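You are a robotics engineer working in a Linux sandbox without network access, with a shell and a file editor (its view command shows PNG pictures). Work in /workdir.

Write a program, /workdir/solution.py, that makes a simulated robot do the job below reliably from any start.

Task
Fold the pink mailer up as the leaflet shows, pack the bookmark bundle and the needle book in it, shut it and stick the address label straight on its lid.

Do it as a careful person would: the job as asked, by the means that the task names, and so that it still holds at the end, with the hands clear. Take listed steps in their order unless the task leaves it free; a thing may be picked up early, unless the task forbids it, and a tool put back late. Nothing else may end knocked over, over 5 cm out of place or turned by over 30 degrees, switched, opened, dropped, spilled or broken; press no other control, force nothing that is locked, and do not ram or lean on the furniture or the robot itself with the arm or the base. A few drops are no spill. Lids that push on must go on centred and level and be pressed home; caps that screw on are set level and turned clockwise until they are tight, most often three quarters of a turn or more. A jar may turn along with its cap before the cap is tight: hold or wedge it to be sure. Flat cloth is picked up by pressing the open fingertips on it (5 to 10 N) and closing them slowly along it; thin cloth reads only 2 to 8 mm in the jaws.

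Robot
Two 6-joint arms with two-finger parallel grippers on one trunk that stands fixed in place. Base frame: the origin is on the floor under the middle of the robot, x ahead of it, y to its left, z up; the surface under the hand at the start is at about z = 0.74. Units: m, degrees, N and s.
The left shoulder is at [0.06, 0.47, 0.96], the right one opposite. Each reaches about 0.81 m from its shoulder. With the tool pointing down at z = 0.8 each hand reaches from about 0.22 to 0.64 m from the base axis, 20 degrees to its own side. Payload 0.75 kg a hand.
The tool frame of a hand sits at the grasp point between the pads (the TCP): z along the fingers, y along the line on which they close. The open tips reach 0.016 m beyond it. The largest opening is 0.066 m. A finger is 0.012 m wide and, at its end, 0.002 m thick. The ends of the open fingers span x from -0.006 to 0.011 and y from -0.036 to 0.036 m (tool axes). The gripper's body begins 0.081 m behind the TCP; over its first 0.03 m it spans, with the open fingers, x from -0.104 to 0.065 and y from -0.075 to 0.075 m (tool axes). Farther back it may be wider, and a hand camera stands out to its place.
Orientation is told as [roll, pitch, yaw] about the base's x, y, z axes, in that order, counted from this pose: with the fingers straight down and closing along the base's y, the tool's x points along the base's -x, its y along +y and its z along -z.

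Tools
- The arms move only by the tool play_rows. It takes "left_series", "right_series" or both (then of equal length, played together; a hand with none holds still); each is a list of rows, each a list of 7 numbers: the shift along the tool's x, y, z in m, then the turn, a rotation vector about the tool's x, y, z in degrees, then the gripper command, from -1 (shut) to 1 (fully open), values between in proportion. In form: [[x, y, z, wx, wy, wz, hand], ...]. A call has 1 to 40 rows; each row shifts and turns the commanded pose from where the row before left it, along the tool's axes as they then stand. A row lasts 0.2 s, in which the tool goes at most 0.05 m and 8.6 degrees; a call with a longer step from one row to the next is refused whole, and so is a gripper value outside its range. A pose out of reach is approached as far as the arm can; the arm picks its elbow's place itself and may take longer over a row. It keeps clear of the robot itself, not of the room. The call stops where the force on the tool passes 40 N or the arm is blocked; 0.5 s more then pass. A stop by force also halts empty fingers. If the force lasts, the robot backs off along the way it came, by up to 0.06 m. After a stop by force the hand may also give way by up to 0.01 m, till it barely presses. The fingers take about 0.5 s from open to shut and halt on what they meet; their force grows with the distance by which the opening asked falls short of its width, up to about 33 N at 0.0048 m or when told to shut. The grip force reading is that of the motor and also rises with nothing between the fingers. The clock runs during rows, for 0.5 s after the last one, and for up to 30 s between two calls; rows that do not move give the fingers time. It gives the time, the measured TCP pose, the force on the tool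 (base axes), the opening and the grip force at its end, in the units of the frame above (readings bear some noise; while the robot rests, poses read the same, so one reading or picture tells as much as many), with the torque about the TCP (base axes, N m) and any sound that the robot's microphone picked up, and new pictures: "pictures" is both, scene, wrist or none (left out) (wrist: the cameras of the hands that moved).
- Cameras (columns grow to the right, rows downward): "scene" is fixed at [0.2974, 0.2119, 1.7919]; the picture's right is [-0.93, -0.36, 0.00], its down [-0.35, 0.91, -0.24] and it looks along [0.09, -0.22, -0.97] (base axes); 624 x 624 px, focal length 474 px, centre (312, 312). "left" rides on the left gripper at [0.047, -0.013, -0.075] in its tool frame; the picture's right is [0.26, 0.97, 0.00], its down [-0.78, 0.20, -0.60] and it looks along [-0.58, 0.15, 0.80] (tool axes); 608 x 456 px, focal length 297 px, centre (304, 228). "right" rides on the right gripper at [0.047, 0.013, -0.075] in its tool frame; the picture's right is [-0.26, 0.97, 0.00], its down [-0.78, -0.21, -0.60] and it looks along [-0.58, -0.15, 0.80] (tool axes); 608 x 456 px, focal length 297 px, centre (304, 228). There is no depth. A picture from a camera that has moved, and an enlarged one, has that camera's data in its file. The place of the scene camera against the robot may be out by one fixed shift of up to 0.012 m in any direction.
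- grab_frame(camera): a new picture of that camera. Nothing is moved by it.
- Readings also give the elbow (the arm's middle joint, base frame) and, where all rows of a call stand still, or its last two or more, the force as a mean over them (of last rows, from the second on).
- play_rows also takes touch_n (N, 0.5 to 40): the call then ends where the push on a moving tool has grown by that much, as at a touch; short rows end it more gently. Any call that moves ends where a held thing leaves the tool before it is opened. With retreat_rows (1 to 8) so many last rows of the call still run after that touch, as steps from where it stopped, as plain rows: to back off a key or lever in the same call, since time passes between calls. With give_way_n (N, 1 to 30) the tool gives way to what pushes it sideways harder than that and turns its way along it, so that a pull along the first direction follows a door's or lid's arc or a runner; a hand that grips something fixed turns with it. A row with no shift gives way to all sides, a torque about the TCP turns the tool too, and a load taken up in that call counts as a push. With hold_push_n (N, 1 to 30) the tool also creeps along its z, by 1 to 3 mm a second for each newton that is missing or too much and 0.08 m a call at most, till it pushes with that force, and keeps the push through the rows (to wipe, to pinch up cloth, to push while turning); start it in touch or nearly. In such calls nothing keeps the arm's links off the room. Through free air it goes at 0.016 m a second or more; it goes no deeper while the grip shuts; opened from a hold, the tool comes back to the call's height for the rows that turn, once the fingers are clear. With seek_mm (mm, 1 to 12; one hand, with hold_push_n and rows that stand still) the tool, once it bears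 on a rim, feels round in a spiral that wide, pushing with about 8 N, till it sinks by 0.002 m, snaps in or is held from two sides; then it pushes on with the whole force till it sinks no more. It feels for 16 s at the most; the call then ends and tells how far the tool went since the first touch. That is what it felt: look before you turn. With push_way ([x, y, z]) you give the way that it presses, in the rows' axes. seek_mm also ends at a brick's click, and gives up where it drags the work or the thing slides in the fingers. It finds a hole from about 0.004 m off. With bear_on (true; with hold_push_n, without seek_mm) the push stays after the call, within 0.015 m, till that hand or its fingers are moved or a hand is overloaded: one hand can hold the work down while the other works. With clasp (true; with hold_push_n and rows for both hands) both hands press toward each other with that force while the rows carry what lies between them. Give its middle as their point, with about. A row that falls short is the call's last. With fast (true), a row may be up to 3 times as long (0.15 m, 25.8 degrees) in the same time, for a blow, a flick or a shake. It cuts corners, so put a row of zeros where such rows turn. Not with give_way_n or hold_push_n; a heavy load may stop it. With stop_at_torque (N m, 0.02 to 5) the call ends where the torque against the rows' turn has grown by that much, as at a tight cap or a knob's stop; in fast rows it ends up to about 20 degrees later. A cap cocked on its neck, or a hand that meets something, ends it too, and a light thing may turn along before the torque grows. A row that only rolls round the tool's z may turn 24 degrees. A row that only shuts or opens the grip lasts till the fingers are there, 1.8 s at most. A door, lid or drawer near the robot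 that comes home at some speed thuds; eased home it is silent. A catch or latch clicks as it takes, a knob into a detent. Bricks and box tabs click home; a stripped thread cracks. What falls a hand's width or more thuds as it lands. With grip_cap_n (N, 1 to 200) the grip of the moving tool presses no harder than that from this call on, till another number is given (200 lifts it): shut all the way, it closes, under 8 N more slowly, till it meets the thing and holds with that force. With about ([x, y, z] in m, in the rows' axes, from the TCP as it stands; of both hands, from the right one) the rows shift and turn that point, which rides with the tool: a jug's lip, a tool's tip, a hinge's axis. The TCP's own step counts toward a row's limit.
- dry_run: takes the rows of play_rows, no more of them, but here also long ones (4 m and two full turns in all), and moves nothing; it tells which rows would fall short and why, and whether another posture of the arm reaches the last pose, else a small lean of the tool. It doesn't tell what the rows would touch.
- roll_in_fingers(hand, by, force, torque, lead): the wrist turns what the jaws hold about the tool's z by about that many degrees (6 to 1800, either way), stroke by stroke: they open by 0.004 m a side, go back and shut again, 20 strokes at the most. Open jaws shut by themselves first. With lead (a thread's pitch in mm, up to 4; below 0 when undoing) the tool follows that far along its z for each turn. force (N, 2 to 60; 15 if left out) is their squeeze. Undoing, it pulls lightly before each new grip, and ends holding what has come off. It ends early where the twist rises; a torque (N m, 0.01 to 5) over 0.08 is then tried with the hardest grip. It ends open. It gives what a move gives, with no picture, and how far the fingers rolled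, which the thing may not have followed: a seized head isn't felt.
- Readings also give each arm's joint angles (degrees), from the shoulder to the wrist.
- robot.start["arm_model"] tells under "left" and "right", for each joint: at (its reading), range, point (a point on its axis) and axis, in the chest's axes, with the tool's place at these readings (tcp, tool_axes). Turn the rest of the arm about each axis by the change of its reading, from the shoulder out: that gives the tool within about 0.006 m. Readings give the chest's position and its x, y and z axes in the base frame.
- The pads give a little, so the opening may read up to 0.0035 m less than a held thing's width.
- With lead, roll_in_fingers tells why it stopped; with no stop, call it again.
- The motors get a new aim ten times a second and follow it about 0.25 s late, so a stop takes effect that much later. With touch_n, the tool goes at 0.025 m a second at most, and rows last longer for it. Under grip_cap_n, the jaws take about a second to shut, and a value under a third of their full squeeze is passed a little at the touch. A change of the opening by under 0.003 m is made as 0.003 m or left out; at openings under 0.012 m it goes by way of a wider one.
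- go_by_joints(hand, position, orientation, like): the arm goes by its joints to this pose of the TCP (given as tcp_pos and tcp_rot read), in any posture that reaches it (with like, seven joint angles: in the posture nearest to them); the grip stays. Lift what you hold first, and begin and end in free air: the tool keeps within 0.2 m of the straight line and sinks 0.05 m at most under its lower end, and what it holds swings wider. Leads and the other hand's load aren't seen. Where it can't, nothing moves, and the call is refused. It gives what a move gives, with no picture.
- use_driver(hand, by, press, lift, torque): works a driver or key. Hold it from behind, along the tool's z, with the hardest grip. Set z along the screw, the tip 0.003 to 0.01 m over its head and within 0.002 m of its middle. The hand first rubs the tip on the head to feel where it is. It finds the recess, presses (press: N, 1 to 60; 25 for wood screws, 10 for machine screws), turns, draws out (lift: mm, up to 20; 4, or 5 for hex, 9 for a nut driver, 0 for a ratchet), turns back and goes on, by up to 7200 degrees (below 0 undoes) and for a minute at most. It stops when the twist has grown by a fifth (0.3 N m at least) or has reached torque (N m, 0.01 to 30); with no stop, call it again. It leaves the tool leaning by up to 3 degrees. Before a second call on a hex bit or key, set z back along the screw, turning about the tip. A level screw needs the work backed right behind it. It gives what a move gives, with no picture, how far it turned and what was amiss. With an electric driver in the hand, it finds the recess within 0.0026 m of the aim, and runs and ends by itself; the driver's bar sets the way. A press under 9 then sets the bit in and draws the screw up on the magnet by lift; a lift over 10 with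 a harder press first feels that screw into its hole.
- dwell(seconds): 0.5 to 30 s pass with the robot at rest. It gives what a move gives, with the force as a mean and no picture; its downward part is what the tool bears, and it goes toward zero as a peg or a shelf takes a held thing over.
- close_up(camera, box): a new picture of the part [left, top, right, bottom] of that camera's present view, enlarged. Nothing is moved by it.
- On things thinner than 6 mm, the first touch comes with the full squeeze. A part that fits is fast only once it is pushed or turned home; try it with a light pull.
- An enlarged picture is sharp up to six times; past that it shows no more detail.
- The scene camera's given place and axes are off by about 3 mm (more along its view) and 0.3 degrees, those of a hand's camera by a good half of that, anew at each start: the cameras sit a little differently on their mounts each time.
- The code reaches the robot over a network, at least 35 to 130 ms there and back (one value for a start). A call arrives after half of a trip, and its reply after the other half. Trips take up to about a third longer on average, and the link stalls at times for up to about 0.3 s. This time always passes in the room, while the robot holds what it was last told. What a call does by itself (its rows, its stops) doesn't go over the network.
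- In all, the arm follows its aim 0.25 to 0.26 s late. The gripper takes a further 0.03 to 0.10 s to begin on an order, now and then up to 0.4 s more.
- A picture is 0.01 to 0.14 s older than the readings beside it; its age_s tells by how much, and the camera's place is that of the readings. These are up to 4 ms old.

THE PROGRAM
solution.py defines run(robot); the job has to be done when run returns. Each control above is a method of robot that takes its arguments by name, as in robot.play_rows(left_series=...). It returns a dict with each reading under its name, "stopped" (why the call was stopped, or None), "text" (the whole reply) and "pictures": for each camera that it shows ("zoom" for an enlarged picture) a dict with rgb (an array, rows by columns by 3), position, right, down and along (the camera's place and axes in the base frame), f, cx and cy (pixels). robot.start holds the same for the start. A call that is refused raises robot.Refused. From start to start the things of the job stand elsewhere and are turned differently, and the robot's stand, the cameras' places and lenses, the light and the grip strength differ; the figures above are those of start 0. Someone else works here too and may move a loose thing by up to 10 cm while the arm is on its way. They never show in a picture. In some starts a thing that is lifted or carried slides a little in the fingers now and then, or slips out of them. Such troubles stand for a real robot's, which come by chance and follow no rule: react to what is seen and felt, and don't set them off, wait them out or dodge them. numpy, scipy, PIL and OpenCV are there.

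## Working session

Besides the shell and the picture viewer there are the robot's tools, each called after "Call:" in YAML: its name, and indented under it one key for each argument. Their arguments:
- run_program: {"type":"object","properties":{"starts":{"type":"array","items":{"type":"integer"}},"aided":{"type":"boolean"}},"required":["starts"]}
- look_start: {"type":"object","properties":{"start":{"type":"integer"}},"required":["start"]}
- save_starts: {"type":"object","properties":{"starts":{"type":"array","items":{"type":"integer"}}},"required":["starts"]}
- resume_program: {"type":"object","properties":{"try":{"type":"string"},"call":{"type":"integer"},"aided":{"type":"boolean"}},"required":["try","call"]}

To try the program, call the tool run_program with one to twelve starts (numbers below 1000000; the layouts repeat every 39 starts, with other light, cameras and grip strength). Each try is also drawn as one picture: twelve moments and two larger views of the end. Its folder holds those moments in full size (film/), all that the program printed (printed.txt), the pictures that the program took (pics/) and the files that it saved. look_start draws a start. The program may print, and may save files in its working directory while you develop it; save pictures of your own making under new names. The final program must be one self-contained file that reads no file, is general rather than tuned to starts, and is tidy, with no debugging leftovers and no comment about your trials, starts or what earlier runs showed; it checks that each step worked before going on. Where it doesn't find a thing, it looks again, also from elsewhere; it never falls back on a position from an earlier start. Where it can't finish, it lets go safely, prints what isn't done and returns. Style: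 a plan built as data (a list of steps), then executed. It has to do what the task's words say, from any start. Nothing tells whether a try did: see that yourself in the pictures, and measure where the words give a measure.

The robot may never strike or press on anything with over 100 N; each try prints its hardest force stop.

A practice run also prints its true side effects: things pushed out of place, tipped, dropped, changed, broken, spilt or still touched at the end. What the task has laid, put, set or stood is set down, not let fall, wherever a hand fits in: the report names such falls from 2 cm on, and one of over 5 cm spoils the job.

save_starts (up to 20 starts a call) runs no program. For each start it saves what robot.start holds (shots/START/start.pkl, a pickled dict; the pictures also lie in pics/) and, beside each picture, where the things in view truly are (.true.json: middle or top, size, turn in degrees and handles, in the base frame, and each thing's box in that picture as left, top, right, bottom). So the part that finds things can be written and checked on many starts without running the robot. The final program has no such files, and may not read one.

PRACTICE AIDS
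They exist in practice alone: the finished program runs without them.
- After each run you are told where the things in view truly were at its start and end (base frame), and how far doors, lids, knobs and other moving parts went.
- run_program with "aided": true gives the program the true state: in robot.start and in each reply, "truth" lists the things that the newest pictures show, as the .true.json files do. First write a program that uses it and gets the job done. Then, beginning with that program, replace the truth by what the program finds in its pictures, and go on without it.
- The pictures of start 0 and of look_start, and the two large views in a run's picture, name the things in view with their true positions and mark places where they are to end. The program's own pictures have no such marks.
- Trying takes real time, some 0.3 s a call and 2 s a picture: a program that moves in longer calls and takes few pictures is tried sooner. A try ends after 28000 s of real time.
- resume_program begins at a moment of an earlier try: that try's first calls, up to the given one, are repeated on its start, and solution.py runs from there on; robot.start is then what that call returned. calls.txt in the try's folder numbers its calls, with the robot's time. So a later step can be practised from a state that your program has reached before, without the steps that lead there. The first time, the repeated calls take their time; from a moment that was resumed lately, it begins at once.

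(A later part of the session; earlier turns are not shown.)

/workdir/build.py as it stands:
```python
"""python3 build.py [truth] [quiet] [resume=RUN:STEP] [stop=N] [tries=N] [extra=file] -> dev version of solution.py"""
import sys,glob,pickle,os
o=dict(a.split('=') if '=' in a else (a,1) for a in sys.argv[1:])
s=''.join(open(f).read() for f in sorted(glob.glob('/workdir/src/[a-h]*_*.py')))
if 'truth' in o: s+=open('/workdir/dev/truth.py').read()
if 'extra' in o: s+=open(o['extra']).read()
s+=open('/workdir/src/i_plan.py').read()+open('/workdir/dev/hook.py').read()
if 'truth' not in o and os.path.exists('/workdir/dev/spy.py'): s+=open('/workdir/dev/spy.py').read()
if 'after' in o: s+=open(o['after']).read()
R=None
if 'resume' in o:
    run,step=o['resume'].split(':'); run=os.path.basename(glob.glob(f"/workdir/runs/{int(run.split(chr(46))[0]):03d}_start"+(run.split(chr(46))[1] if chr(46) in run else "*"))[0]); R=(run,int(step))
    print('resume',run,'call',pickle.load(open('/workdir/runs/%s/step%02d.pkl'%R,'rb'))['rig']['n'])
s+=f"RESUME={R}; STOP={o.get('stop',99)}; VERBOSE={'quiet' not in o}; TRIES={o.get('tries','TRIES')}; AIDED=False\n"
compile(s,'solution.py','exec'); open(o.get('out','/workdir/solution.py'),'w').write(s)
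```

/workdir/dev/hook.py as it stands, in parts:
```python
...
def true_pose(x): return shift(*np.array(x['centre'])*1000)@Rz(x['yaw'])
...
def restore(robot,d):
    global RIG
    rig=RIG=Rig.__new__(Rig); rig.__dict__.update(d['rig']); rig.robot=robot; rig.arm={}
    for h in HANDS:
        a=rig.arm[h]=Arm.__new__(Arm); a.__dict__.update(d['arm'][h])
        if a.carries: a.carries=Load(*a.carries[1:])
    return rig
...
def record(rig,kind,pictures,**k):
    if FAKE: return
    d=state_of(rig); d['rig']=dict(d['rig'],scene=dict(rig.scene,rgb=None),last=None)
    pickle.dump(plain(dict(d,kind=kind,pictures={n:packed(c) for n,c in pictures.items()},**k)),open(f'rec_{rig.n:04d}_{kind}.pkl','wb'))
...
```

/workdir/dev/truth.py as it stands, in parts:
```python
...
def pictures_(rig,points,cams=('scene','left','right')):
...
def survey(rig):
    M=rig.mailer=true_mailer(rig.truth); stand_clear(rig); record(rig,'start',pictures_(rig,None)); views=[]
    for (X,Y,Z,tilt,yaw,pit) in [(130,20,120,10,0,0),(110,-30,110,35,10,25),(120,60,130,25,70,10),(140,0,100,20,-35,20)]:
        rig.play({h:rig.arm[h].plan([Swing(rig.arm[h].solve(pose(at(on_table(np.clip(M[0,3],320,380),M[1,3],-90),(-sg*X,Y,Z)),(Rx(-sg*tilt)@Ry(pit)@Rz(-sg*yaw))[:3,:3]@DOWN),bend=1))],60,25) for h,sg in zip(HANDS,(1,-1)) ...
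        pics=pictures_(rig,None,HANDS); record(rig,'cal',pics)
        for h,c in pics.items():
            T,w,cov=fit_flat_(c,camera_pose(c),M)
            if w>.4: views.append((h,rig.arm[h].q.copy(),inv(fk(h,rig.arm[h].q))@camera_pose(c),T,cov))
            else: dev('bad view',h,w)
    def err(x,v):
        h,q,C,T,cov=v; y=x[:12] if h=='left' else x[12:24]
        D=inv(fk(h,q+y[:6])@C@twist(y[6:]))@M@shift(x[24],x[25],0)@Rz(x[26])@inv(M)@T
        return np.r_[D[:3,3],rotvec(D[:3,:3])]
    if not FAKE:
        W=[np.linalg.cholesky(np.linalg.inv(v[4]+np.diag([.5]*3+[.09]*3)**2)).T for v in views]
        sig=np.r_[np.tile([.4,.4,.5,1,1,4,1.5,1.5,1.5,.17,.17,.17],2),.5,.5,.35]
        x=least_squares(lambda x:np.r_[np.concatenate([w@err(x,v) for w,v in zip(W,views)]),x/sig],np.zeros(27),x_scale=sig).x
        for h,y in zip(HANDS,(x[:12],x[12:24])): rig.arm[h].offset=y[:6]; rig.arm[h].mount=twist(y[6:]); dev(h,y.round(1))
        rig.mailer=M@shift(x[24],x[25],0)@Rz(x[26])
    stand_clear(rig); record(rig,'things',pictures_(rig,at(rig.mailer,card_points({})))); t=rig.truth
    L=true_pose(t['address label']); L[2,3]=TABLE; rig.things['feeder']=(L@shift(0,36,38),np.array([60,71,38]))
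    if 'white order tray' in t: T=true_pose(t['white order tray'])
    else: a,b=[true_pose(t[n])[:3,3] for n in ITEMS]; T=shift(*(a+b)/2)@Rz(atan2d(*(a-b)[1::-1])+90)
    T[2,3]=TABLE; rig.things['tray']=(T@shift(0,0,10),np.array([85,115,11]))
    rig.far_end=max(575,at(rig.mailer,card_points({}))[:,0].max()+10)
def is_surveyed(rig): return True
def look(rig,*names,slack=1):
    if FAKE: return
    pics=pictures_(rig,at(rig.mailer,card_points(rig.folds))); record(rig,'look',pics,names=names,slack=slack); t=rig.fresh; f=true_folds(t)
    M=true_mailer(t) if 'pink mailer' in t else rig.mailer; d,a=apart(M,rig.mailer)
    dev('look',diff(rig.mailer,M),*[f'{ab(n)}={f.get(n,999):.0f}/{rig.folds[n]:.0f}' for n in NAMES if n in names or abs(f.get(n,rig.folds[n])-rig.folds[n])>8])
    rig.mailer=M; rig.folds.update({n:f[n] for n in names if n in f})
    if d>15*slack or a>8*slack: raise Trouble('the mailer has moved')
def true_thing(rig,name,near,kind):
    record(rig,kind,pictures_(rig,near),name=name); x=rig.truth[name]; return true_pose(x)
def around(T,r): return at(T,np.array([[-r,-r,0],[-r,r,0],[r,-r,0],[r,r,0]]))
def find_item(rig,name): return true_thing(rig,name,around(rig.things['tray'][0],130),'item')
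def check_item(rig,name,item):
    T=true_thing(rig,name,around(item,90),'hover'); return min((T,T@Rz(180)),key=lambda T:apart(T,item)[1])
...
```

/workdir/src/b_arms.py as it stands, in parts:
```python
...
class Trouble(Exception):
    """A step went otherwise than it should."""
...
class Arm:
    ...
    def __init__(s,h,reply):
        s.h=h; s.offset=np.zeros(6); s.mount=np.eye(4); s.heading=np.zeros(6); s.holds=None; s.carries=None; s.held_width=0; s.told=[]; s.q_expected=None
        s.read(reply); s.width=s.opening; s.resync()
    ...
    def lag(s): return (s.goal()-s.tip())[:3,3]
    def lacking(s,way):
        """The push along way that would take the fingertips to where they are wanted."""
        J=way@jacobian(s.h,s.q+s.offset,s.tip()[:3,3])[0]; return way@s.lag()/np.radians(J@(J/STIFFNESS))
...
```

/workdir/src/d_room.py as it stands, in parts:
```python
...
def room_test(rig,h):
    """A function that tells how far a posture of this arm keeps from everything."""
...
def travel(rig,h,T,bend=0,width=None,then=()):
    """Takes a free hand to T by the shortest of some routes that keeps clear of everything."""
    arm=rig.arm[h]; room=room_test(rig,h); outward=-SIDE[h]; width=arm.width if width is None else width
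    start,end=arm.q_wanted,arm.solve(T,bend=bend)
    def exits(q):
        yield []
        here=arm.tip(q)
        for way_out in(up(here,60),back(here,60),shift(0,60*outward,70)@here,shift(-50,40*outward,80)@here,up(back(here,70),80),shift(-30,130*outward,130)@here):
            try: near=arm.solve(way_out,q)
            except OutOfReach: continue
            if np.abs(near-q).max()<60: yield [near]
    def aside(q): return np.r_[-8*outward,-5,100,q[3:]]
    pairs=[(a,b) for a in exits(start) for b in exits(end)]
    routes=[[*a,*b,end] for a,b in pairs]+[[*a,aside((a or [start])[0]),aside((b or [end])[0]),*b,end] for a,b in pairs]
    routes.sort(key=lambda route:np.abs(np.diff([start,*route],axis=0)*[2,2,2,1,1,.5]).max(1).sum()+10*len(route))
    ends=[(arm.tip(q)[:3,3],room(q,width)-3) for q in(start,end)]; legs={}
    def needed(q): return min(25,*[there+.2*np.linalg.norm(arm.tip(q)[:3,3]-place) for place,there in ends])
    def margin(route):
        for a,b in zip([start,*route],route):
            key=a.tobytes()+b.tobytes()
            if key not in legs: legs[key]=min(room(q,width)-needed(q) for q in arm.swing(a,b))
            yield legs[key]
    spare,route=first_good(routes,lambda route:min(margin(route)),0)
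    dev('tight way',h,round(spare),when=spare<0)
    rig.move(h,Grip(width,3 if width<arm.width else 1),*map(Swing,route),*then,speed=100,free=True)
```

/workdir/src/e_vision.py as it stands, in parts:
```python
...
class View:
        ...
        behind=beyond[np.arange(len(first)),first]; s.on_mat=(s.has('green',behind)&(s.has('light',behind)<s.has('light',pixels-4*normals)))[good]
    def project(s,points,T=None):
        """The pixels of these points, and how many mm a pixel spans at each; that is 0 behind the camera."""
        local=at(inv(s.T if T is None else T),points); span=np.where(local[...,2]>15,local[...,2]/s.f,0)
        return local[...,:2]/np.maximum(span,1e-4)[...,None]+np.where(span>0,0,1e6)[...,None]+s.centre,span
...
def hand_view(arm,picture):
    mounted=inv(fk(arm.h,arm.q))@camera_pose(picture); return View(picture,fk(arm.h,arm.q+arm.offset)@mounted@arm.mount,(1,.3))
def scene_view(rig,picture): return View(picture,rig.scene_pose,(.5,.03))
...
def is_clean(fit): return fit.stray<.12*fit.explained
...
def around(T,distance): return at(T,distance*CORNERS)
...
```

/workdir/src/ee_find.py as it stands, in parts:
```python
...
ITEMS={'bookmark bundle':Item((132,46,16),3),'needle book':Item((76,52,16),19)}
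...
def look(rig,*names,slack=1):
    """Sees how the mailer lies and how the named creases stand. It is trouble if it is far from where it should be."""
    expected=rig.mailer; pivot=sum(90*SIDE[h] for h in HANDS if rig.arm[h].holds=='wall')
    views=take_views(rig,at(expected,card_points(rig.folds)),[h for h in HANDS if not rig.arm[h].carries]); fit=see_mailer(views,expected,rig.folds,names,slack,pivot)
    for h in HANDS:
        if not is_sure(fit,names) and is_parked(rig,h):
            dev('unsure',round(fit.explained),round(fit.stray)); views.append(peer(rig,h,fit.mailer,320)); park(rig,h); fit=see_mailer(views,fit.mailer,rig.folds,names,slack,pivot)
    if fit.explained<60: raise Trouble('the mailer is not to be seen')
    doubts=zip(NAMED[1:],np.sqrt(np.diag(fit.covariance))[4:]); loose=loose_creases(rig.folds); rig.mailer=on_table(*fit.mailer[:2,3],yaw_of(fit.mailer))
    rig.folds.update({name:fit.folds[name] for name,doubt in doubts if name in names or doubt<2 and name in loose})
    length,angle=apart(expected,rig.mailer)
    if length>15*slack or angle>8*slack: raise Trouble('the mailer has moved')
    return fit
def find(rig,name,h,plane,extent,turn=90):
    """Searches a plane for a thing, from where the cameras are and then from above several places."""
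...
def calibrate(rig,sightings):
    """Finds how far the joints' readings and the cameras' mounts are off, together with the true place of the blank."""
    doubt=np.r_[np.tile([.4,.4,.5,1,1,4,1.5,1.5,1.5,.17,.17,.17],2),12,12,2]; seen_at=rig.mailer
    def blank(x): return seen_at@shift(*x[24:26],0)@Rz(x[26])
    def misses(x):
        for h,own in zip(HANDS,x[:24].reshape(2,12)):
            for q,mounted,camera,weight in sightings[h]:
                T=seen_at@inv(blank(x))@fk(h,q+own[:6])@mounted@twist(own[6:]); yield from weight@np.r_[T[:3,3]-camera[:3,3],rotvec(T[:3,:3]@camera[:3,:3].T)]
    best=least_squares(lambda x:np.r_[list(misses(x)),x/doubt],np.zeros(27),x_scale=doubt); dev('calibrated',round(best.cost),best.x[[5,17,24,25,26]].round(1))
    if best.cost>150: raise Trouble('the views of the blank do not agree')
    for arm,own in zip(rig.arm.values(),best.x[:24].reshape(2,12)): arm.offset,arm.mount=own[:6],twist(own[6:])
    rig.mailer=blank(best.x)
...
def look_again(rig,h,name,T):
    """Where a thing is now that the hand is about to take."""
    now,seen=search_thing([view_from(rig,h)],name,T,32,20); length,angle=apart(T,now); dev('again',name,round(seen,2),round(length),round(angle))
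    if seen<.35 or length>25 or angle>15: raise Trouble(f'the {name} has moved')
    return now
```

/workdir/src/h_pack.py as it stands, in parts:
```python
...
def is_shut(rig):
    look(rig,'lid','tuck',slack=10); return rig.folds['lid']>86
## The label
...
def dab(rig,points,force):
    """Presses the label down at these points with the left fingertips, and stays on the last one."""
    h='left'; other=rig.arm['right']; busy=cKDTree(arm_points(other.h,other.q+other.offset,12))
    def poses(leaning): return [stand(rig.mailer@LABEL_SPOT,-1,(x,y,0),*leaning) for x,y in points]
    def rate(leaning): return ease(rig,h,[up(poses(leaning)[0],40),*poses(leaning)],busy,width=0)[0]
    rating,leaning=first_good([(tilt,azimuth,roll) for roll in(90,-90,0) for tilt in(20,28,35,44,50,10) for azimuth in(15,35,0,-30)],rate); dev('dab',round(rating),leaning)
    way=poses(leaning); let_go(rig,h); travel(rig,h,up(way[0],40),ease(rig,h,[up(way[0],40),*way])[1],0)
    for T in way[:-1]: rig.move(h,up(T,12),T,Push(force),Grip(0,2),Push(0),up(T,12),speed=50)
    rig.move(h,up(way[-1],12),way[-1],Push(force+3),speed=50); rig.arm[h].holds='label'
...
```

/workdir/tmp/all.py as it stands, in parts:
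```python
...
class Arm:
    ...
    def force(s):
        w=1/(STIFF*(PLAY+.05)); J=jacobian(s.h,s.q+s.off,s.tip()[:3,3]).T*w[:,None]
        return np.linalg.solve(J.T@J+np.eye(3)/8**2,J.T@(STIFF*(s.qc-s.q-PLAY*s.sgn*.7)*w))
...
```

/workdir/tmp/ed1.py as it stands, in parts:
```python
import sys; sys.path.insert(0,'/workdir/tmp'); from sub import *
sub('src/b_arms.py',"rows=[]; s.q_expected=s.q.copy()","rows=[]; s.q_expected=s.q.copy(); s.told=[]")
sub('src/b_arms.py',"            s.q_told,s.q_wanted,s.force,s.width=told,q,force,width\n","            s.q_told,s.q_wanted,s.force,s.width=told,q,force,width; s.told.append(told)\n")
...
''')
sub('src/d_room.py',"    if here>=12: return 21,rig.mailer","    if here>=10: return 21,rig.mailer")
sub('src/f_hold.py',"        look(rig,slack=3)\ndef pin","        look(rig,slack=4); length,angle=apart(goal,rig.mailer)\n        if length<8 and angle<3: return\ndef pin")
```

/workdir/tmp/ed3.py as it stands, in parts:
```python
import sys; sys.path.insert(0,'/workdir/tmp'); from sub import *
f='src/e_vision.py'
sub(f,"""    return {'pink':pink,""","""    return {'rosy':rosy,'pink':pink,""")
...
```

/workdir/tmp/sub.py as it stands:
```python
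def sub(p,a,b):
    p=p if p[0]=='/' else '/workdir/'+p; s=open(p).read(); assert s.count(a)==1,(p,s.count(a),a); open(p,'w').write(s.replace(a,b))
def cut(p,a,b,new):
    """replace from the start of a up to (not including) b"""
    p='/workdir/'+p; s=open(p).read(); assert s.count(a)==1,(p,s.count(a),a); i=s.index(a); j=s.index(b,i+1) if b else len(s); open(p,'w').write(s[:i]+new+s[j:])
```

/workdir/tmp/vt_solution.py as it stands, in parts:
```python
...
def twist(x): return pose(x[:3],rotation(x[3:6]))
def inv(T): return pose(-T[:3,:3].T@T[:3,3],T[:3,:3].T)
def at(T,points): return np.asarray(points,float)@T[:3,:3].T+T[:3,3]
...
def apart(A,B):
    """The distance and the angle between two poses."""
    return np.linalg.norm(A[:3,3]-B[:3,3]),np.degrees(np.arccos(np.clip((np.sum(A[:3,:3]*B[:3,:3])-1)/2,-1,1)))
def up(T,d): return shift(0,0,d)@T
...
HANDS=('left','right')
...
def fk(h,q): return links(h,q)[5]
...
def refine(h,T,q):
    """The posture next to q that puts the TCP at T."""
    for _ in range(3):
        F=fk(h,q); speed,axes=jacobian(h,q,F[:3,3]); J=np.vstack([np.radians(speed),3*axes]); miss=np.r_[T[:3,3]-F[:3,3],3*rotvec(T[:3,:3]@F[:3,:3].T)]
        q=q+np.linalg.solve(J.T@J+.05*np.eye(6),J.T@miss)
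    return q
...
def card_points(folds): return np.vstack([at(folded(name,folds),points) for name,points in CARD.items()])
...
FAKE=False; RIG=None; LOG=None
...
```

```bash
cd /workdir/tmp; python3 - <<'E'
from sub import *
sub('src/b_arms.py',"s.h=h; s.offset=np.zeros(6);","s.h=h; s.offset=s.usual_offset=np.zeros(6);")
sub('src/b_arms.py',"""    def lacking(s,way):""","""    def correct(s,change):
        \"\"\"Takes note that in this posture the hand is truly off by change.\"\"\"
        q=s.q+s.offset; s.offset=refine(s.h,change@fk(s.h,q),q)-s.q
    def lacking(s,way):""")
sub('src/d_room.py',"arm=rig.arm[h]; room=room_test(rig,h); outward","arm=rig.arm[h]; arm.offset=arm.usual_offset; room=room_test(rig,h); outward")
sub('src/e_vision.py',"@mounted@arm.mount,(1,.3))","@mounted@arm.mount,(1.5,.4))")
p='src/ee_find.py'
sub(p,"arm.offset,arm.mount=own[:6],twist(own[6:])","arm.offset=arm.usual_offset=own[:6]; arm.mount=twist(own[6:])")
sub(p,"views=take_views(rig,at(expected,card_points(rig.folds)),[h for h in HANDS if not rig.arm[h].carries]); fit","hands=[h for h in HANDS if not rig.arm[h].carries]; views=take_views(rig,at(expected,card_points(rig.folds)),hands); fit")
sub(p,"""    length,angle=apart(expected,rig.mailer)
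""","""    for h,view,camera in zip(hands,views[1:],fit.cameras[1:]):
        if is_clean(fit) and not rig.arm[h].force.any(): rig.arm[h].correct(camera@inv(view.T))
    length,angle=apart(expected,rig.mailer)
""")
sub(p,"""raise Trouble('the mailer has moved')
    return fit
""","""raise Trouble('the mailer has moved')
""")
sub('src/h_pack.py',"look(rig,'lid','tuck',slack=10); return rig.folds['lid']>86","look(rig,'lid',slack=10); return rig.folds['lid']>86")
sub('dev/truth.py',"rig.arm[h].offset=y[:6];","rig.arm[h].offset=rig.arm[h].usual_offset=y[:6];")
sub('dev/hook.py',"        if a.carries: a.carries","        a.usual_offset=getattr(a,'usual_offset',a.offset)\n        if a.carries: a.carries")
sub('dev/truth.py',"    record(rig,kind,pictures_(rig,near),name=name); x=rig.truth[name]; return true_pose(x)","    record(rig,kind,pictures_(rig,near),name=name); x=rig.truth[name]; return up(true_pose(x),8*(name in ITEMS))")
cut('dev/truth.py',"def check_item","def project","""def look_again(rig,h,name,T): return T
def grip_now(rig,h): return rig.arm[h].carries.grip
def is_packed(rig,name): return True
def find_label(rig): return up(true_thing(rig,'address label',around(rig.things['feeder'][0],110),'label'),.3)
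def take_views(*a): return []
def view_from(*a): return None
def search_thing(views,name,T,*a): return T,1
""")
E
cd ..; cat fk.sh; cat dev/fake2.py | head -70; python3 build.py && (B="" sh fk.sh 12 36 10 2>&1 | tail -40)
```

```text
cd /workdir; python3 build.py truth tries=1 out=tmp/fake_solution.py $B && OMP_NUM_THREADS=1 OPENBLAS_NUM_THREADS=1 python3 dev/fake2.py "$@"
"""offline stand-in: python3 dev/fake2.py START... [-v] [-n] (tmp/fake_solution.py; checks reach, joints, clearances)"""
import sys,json,glob,pickle,numpy as np,re,time,inspect,builtins
G={}; exec(open('/workdir/tmp/fake_solution.py').read(),G); G.update(cd=G['cosd'],sd=G['sind']); B=G['BODY']; exec(open('/workdir/dev/geo.py').read(),G); globals().update({k:v for k,v in G.items() if k[0]!='_'})
def truth_of(n):
    t={}
    for f in glob.glob(f'/workdir/shots/{n%39}/pics/*.true.json'): t.update({x['name']:x for x in json.load(open(f))['things']})
    return list(t.values())
class Fake:
    Refused=ZeroDivisionError
    def __init__(s,n):
        s.n=n; s.start=pickle.load(open(f'/workdir/shots/{n%39}/start.pkl','rb')); s.start['truth']=truth_of(n); s.r=dict(s.start,pictures={}); s.rows=0; s.folds={}; s.M=None; s.out=[]; s.worst={}
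    def note(s,line):
        if '-n' in sys.argv or re.match('TROUBLE|NOT |tight',line): s.out.append(f'  {G["RIG"].step[:22]}: {line}')
    def watch(s,rig,steps):
        o=[]; worst={}; new=dict(rig.folds); M=rig.mailer; n=max(map(len,steps.values()))
        for i in sorted(set(list(range(0,n,3))+[n-1])):
            t=(i+1)/n; st={h:(steps[h][min(i,len(steps[h])-1)][:2] if h in steps else (rig.arm[h].q_wanted,rig.arm[h].width)) for h in HANDS}
            st={h:(q+rig.arm[h].offset,max(w,rig.arm[h].held_width)) for h,(q,w) in st.items()}
            f={k:s.folds.get(k,0)*(1-t)+v*t for k,v in new.items()}; Mt=between(s.M,M,t) if s.M is not None else M
            c=clearances(st,Mt,f,rig.things); P=at(Mt,card_points(f)); c.update({('card',k):box_room(b,P) for k,b in rig.things.items()}); c['card','leaflet']=leaflet_room(rig,P) if new['back']>59 else 99
            for h in HANDS: c[h[0]+'.hand','leaflet']=leaflet_room(rig,arm_points(h,*st[h]))
            for k,d in c.items(): worst[k]=min(worst.get(k,99),d)
        s.folds=new; s.M=M
        for h,p in steps.items():
            Q=np.array([x[0] for x in p]); m=np.abs(Q[:,4]).min()
            if m<9 and not any(f.function in('travel','survey') for f in inspect.stack(0)[:5]): o.append(h[0]+f' SING{m:.0f}')
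        card=lambda k:k[1] in PANELS
        lim=lambda k:-99 if card(k) and '-c' not in sys.argv and re.search('tip|fing',k[0]) else -4.6 if 'tip' in k[0] and not k[1].startswith('r.') else -1.9 if 'fing' in k[0] and not k[1].startswith('r.') else 10 if k[1]=='robot' or k[1].startswith('r.') else 0 if card(k) or k[1]=='leaflet' else 3
        bad={k:d for k,d in worst.items() if d<lim(k) and not(k[1]=='tray' and 'pack' in rig.step and re.search('tip|fing',k[0])) and not(k[1]=='feeder' and 'peel' in rig.step and re.search('tip|fing',k[0]))}
        bad={k:d for k,d in bad.items() if not(k[1] in('lid','tuck','L wing','R wing') and (re.search('stand the back|back ear',rig.step) and 'push_wall' in [f.function for f in inspect.stack(0)] or 'back ear' in rig.step or 'stand the front' in rig.step and d>-4))}
        tag='/'.join(f.function for f in inspect.stack(0)[2:] if f.function not in('play','move','settle','attempt','carry_out','run','<module>','one','_play') and f.filename=='<string>')
        if '-v' in sys.argv and (bad or o): s.out.append(' '.join(['  ',rig.step[:22]+':',tag,str(n),*o,*[f'{a}/{b}:{d:.0f}' for (a,b),d in bad.items()]]))
        for k,d in [*bad.items(),*[((x[:6],''),0) for x in o]]:
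            w=s.worst.setdefault(rig.step[:22],{})
            if d<w.get(k,(99,))[0]: w[k]=(d,tag.split('/')[-2] if '/' in tag else '')
    def play_rows(s,**k):
        text=''; rig=G['RIG']
        for h in HANDS:
            if h+'_series' in k:
                a=rig.arm[h]; T=fk(h,a.q_expected); sg=-1 if h=='left' else 1; rows=len(k[h+'_series'])
                s.r[h+'_tcp_pos']=T[:3,3]/1000; s.r[h+'_tcp_rot']=Rotation.from_matrix(T[:3,:3]@DOWN).as_euler('xyz',degrees=True)
                s.r[h+'_joint angles']=np.insert(a.q_expected*[sg,1,1,sg,1,sg],2,0); s.r[h+'_opening']=max(a.width,a.held_width)/1000
                if a.held_width==9.6 and a.goal()[2,3]<TABLE+16: text='heard: click'
        s.rows+=rows+2.5
        return dict(s.r,text=text,stopped=None)
    def go_by_joints(s,hand,like,**k):
        a=G['RIG'].arm[hand]; sg=SIDE[hand]; a.q_expected=np.delete(like,2)*[sg,1,1,sg,1,sg]; s.flips+=1; return s.play_rows(**{hand+'_series':[0]*5})
    flips=0
    def dwell(s,seconds): s.rows+=5*seconds; return dict(s.r,text='',stopped=None)
G['FAKE']=True; _play=Rig.play
def play(rig,states,**k): rig.robot.watch(rig,states); _play(rig,states,**k)
if '-f' not in sys.argv: Rig.play=play
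def one(n):
    f=Fake(n); t=time.time(); G['print']=lambda *a:f.out.append(' '.join(map(str,a))) if a[0]=='FAILED' else None; G['run'](f)
    return '\n'.join([f'{n}: sim {f.rows/5:.0f}s flips {f.flips}']+f.out+[f'   {k}: '+' '.join(f'{a}/{b}:{d:.0f}({t})' for (a,b),(d,t) in w.items()) for k,w in f.worst.items()])
if __name__=='__main__':
    from multiprocessing import Pool
    starts=[int(a) for a in sys.argv[1:] if a.isdigit()] or range(39)
    with Pool(2) as p:
        for o in p.imap(one,starts): print(o,flush=True)
12: sim 89s flips 0
  raise the back wall: TROUBLE the L wing does not come up
  raise the back wall: NOT DONE raise the back wall
FAILED 1 raise the back wall
36: sim 88s flips 0
  raise the back wall: TROUBLE the L wing does not come up
  raise the back wall: NOT DONE raise the back wall
FAILED 1 raise the back wall
10: sim 66s flips 0
  raise the back wall: TROUBLE the L wing does not come up
  raise the back wall: NOT DONE raise the back wall
FAILED 1 raise the back wall
```

```bash
cd /workdir; python3 - <<'E'
import sys; sys.path.insert(0,'tmp'); from sub import *
sub('dev/truth.py',"def look(rig,*names,slack=1):\n    if FAKE: return\n","def look(rig,*names,slack=1):\n    if FAKE: return rig.folds.update({n:9 for n in names if rig.folds[n]==4})\n")
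E
time (B="" sh fk.sh 12 36 10 33 2>&1 | tail -40); python3 build.py quiet
```

```text
12: sim 994s flips 12
   roll the right side in: l.rail/r.rail:2()
   pack the needle book: l.hand/leaflet:-2()
   let go of the label: l.tip-/r.tip+:9(dab)
36: sim 993s flips 12
  fold the left front ea: tight place 8
  fold the left front ea: tight way right 0
   fold the left front ea: r.rail/feeder:-1(steady)
   roll the right side in: l.rail/r.rail:2()
   let go of the label: l.tip-/r.tip+:9(dab)
10: sim 959s flips 12
   roll the right side in: l.rail/r.rail:2()
   let go of the label: l.tip-/r.tip+:9(dab)
33: sim 996s flips 8
  fold the right back ea: tight way right -2
   roll the right side in: l.rail/r.rail:2()
   let go of the label: l.rail/back:-1(dab) l.rail/lid:-3(dab) l.tip-/r.tip+:9(dab) l.tip+/r.tip+:10(dab)
real	1m35.212s
user	3m8.103s
sys	0m0.208s
```

```bash
cd /workdir; sed -i 's/for tilt in(20,28,35,44,50,10)/for tilt in(20,28,35,44,10)/' src/h_pack.py; python3 build.py quiet
```

```text
(no output)
```

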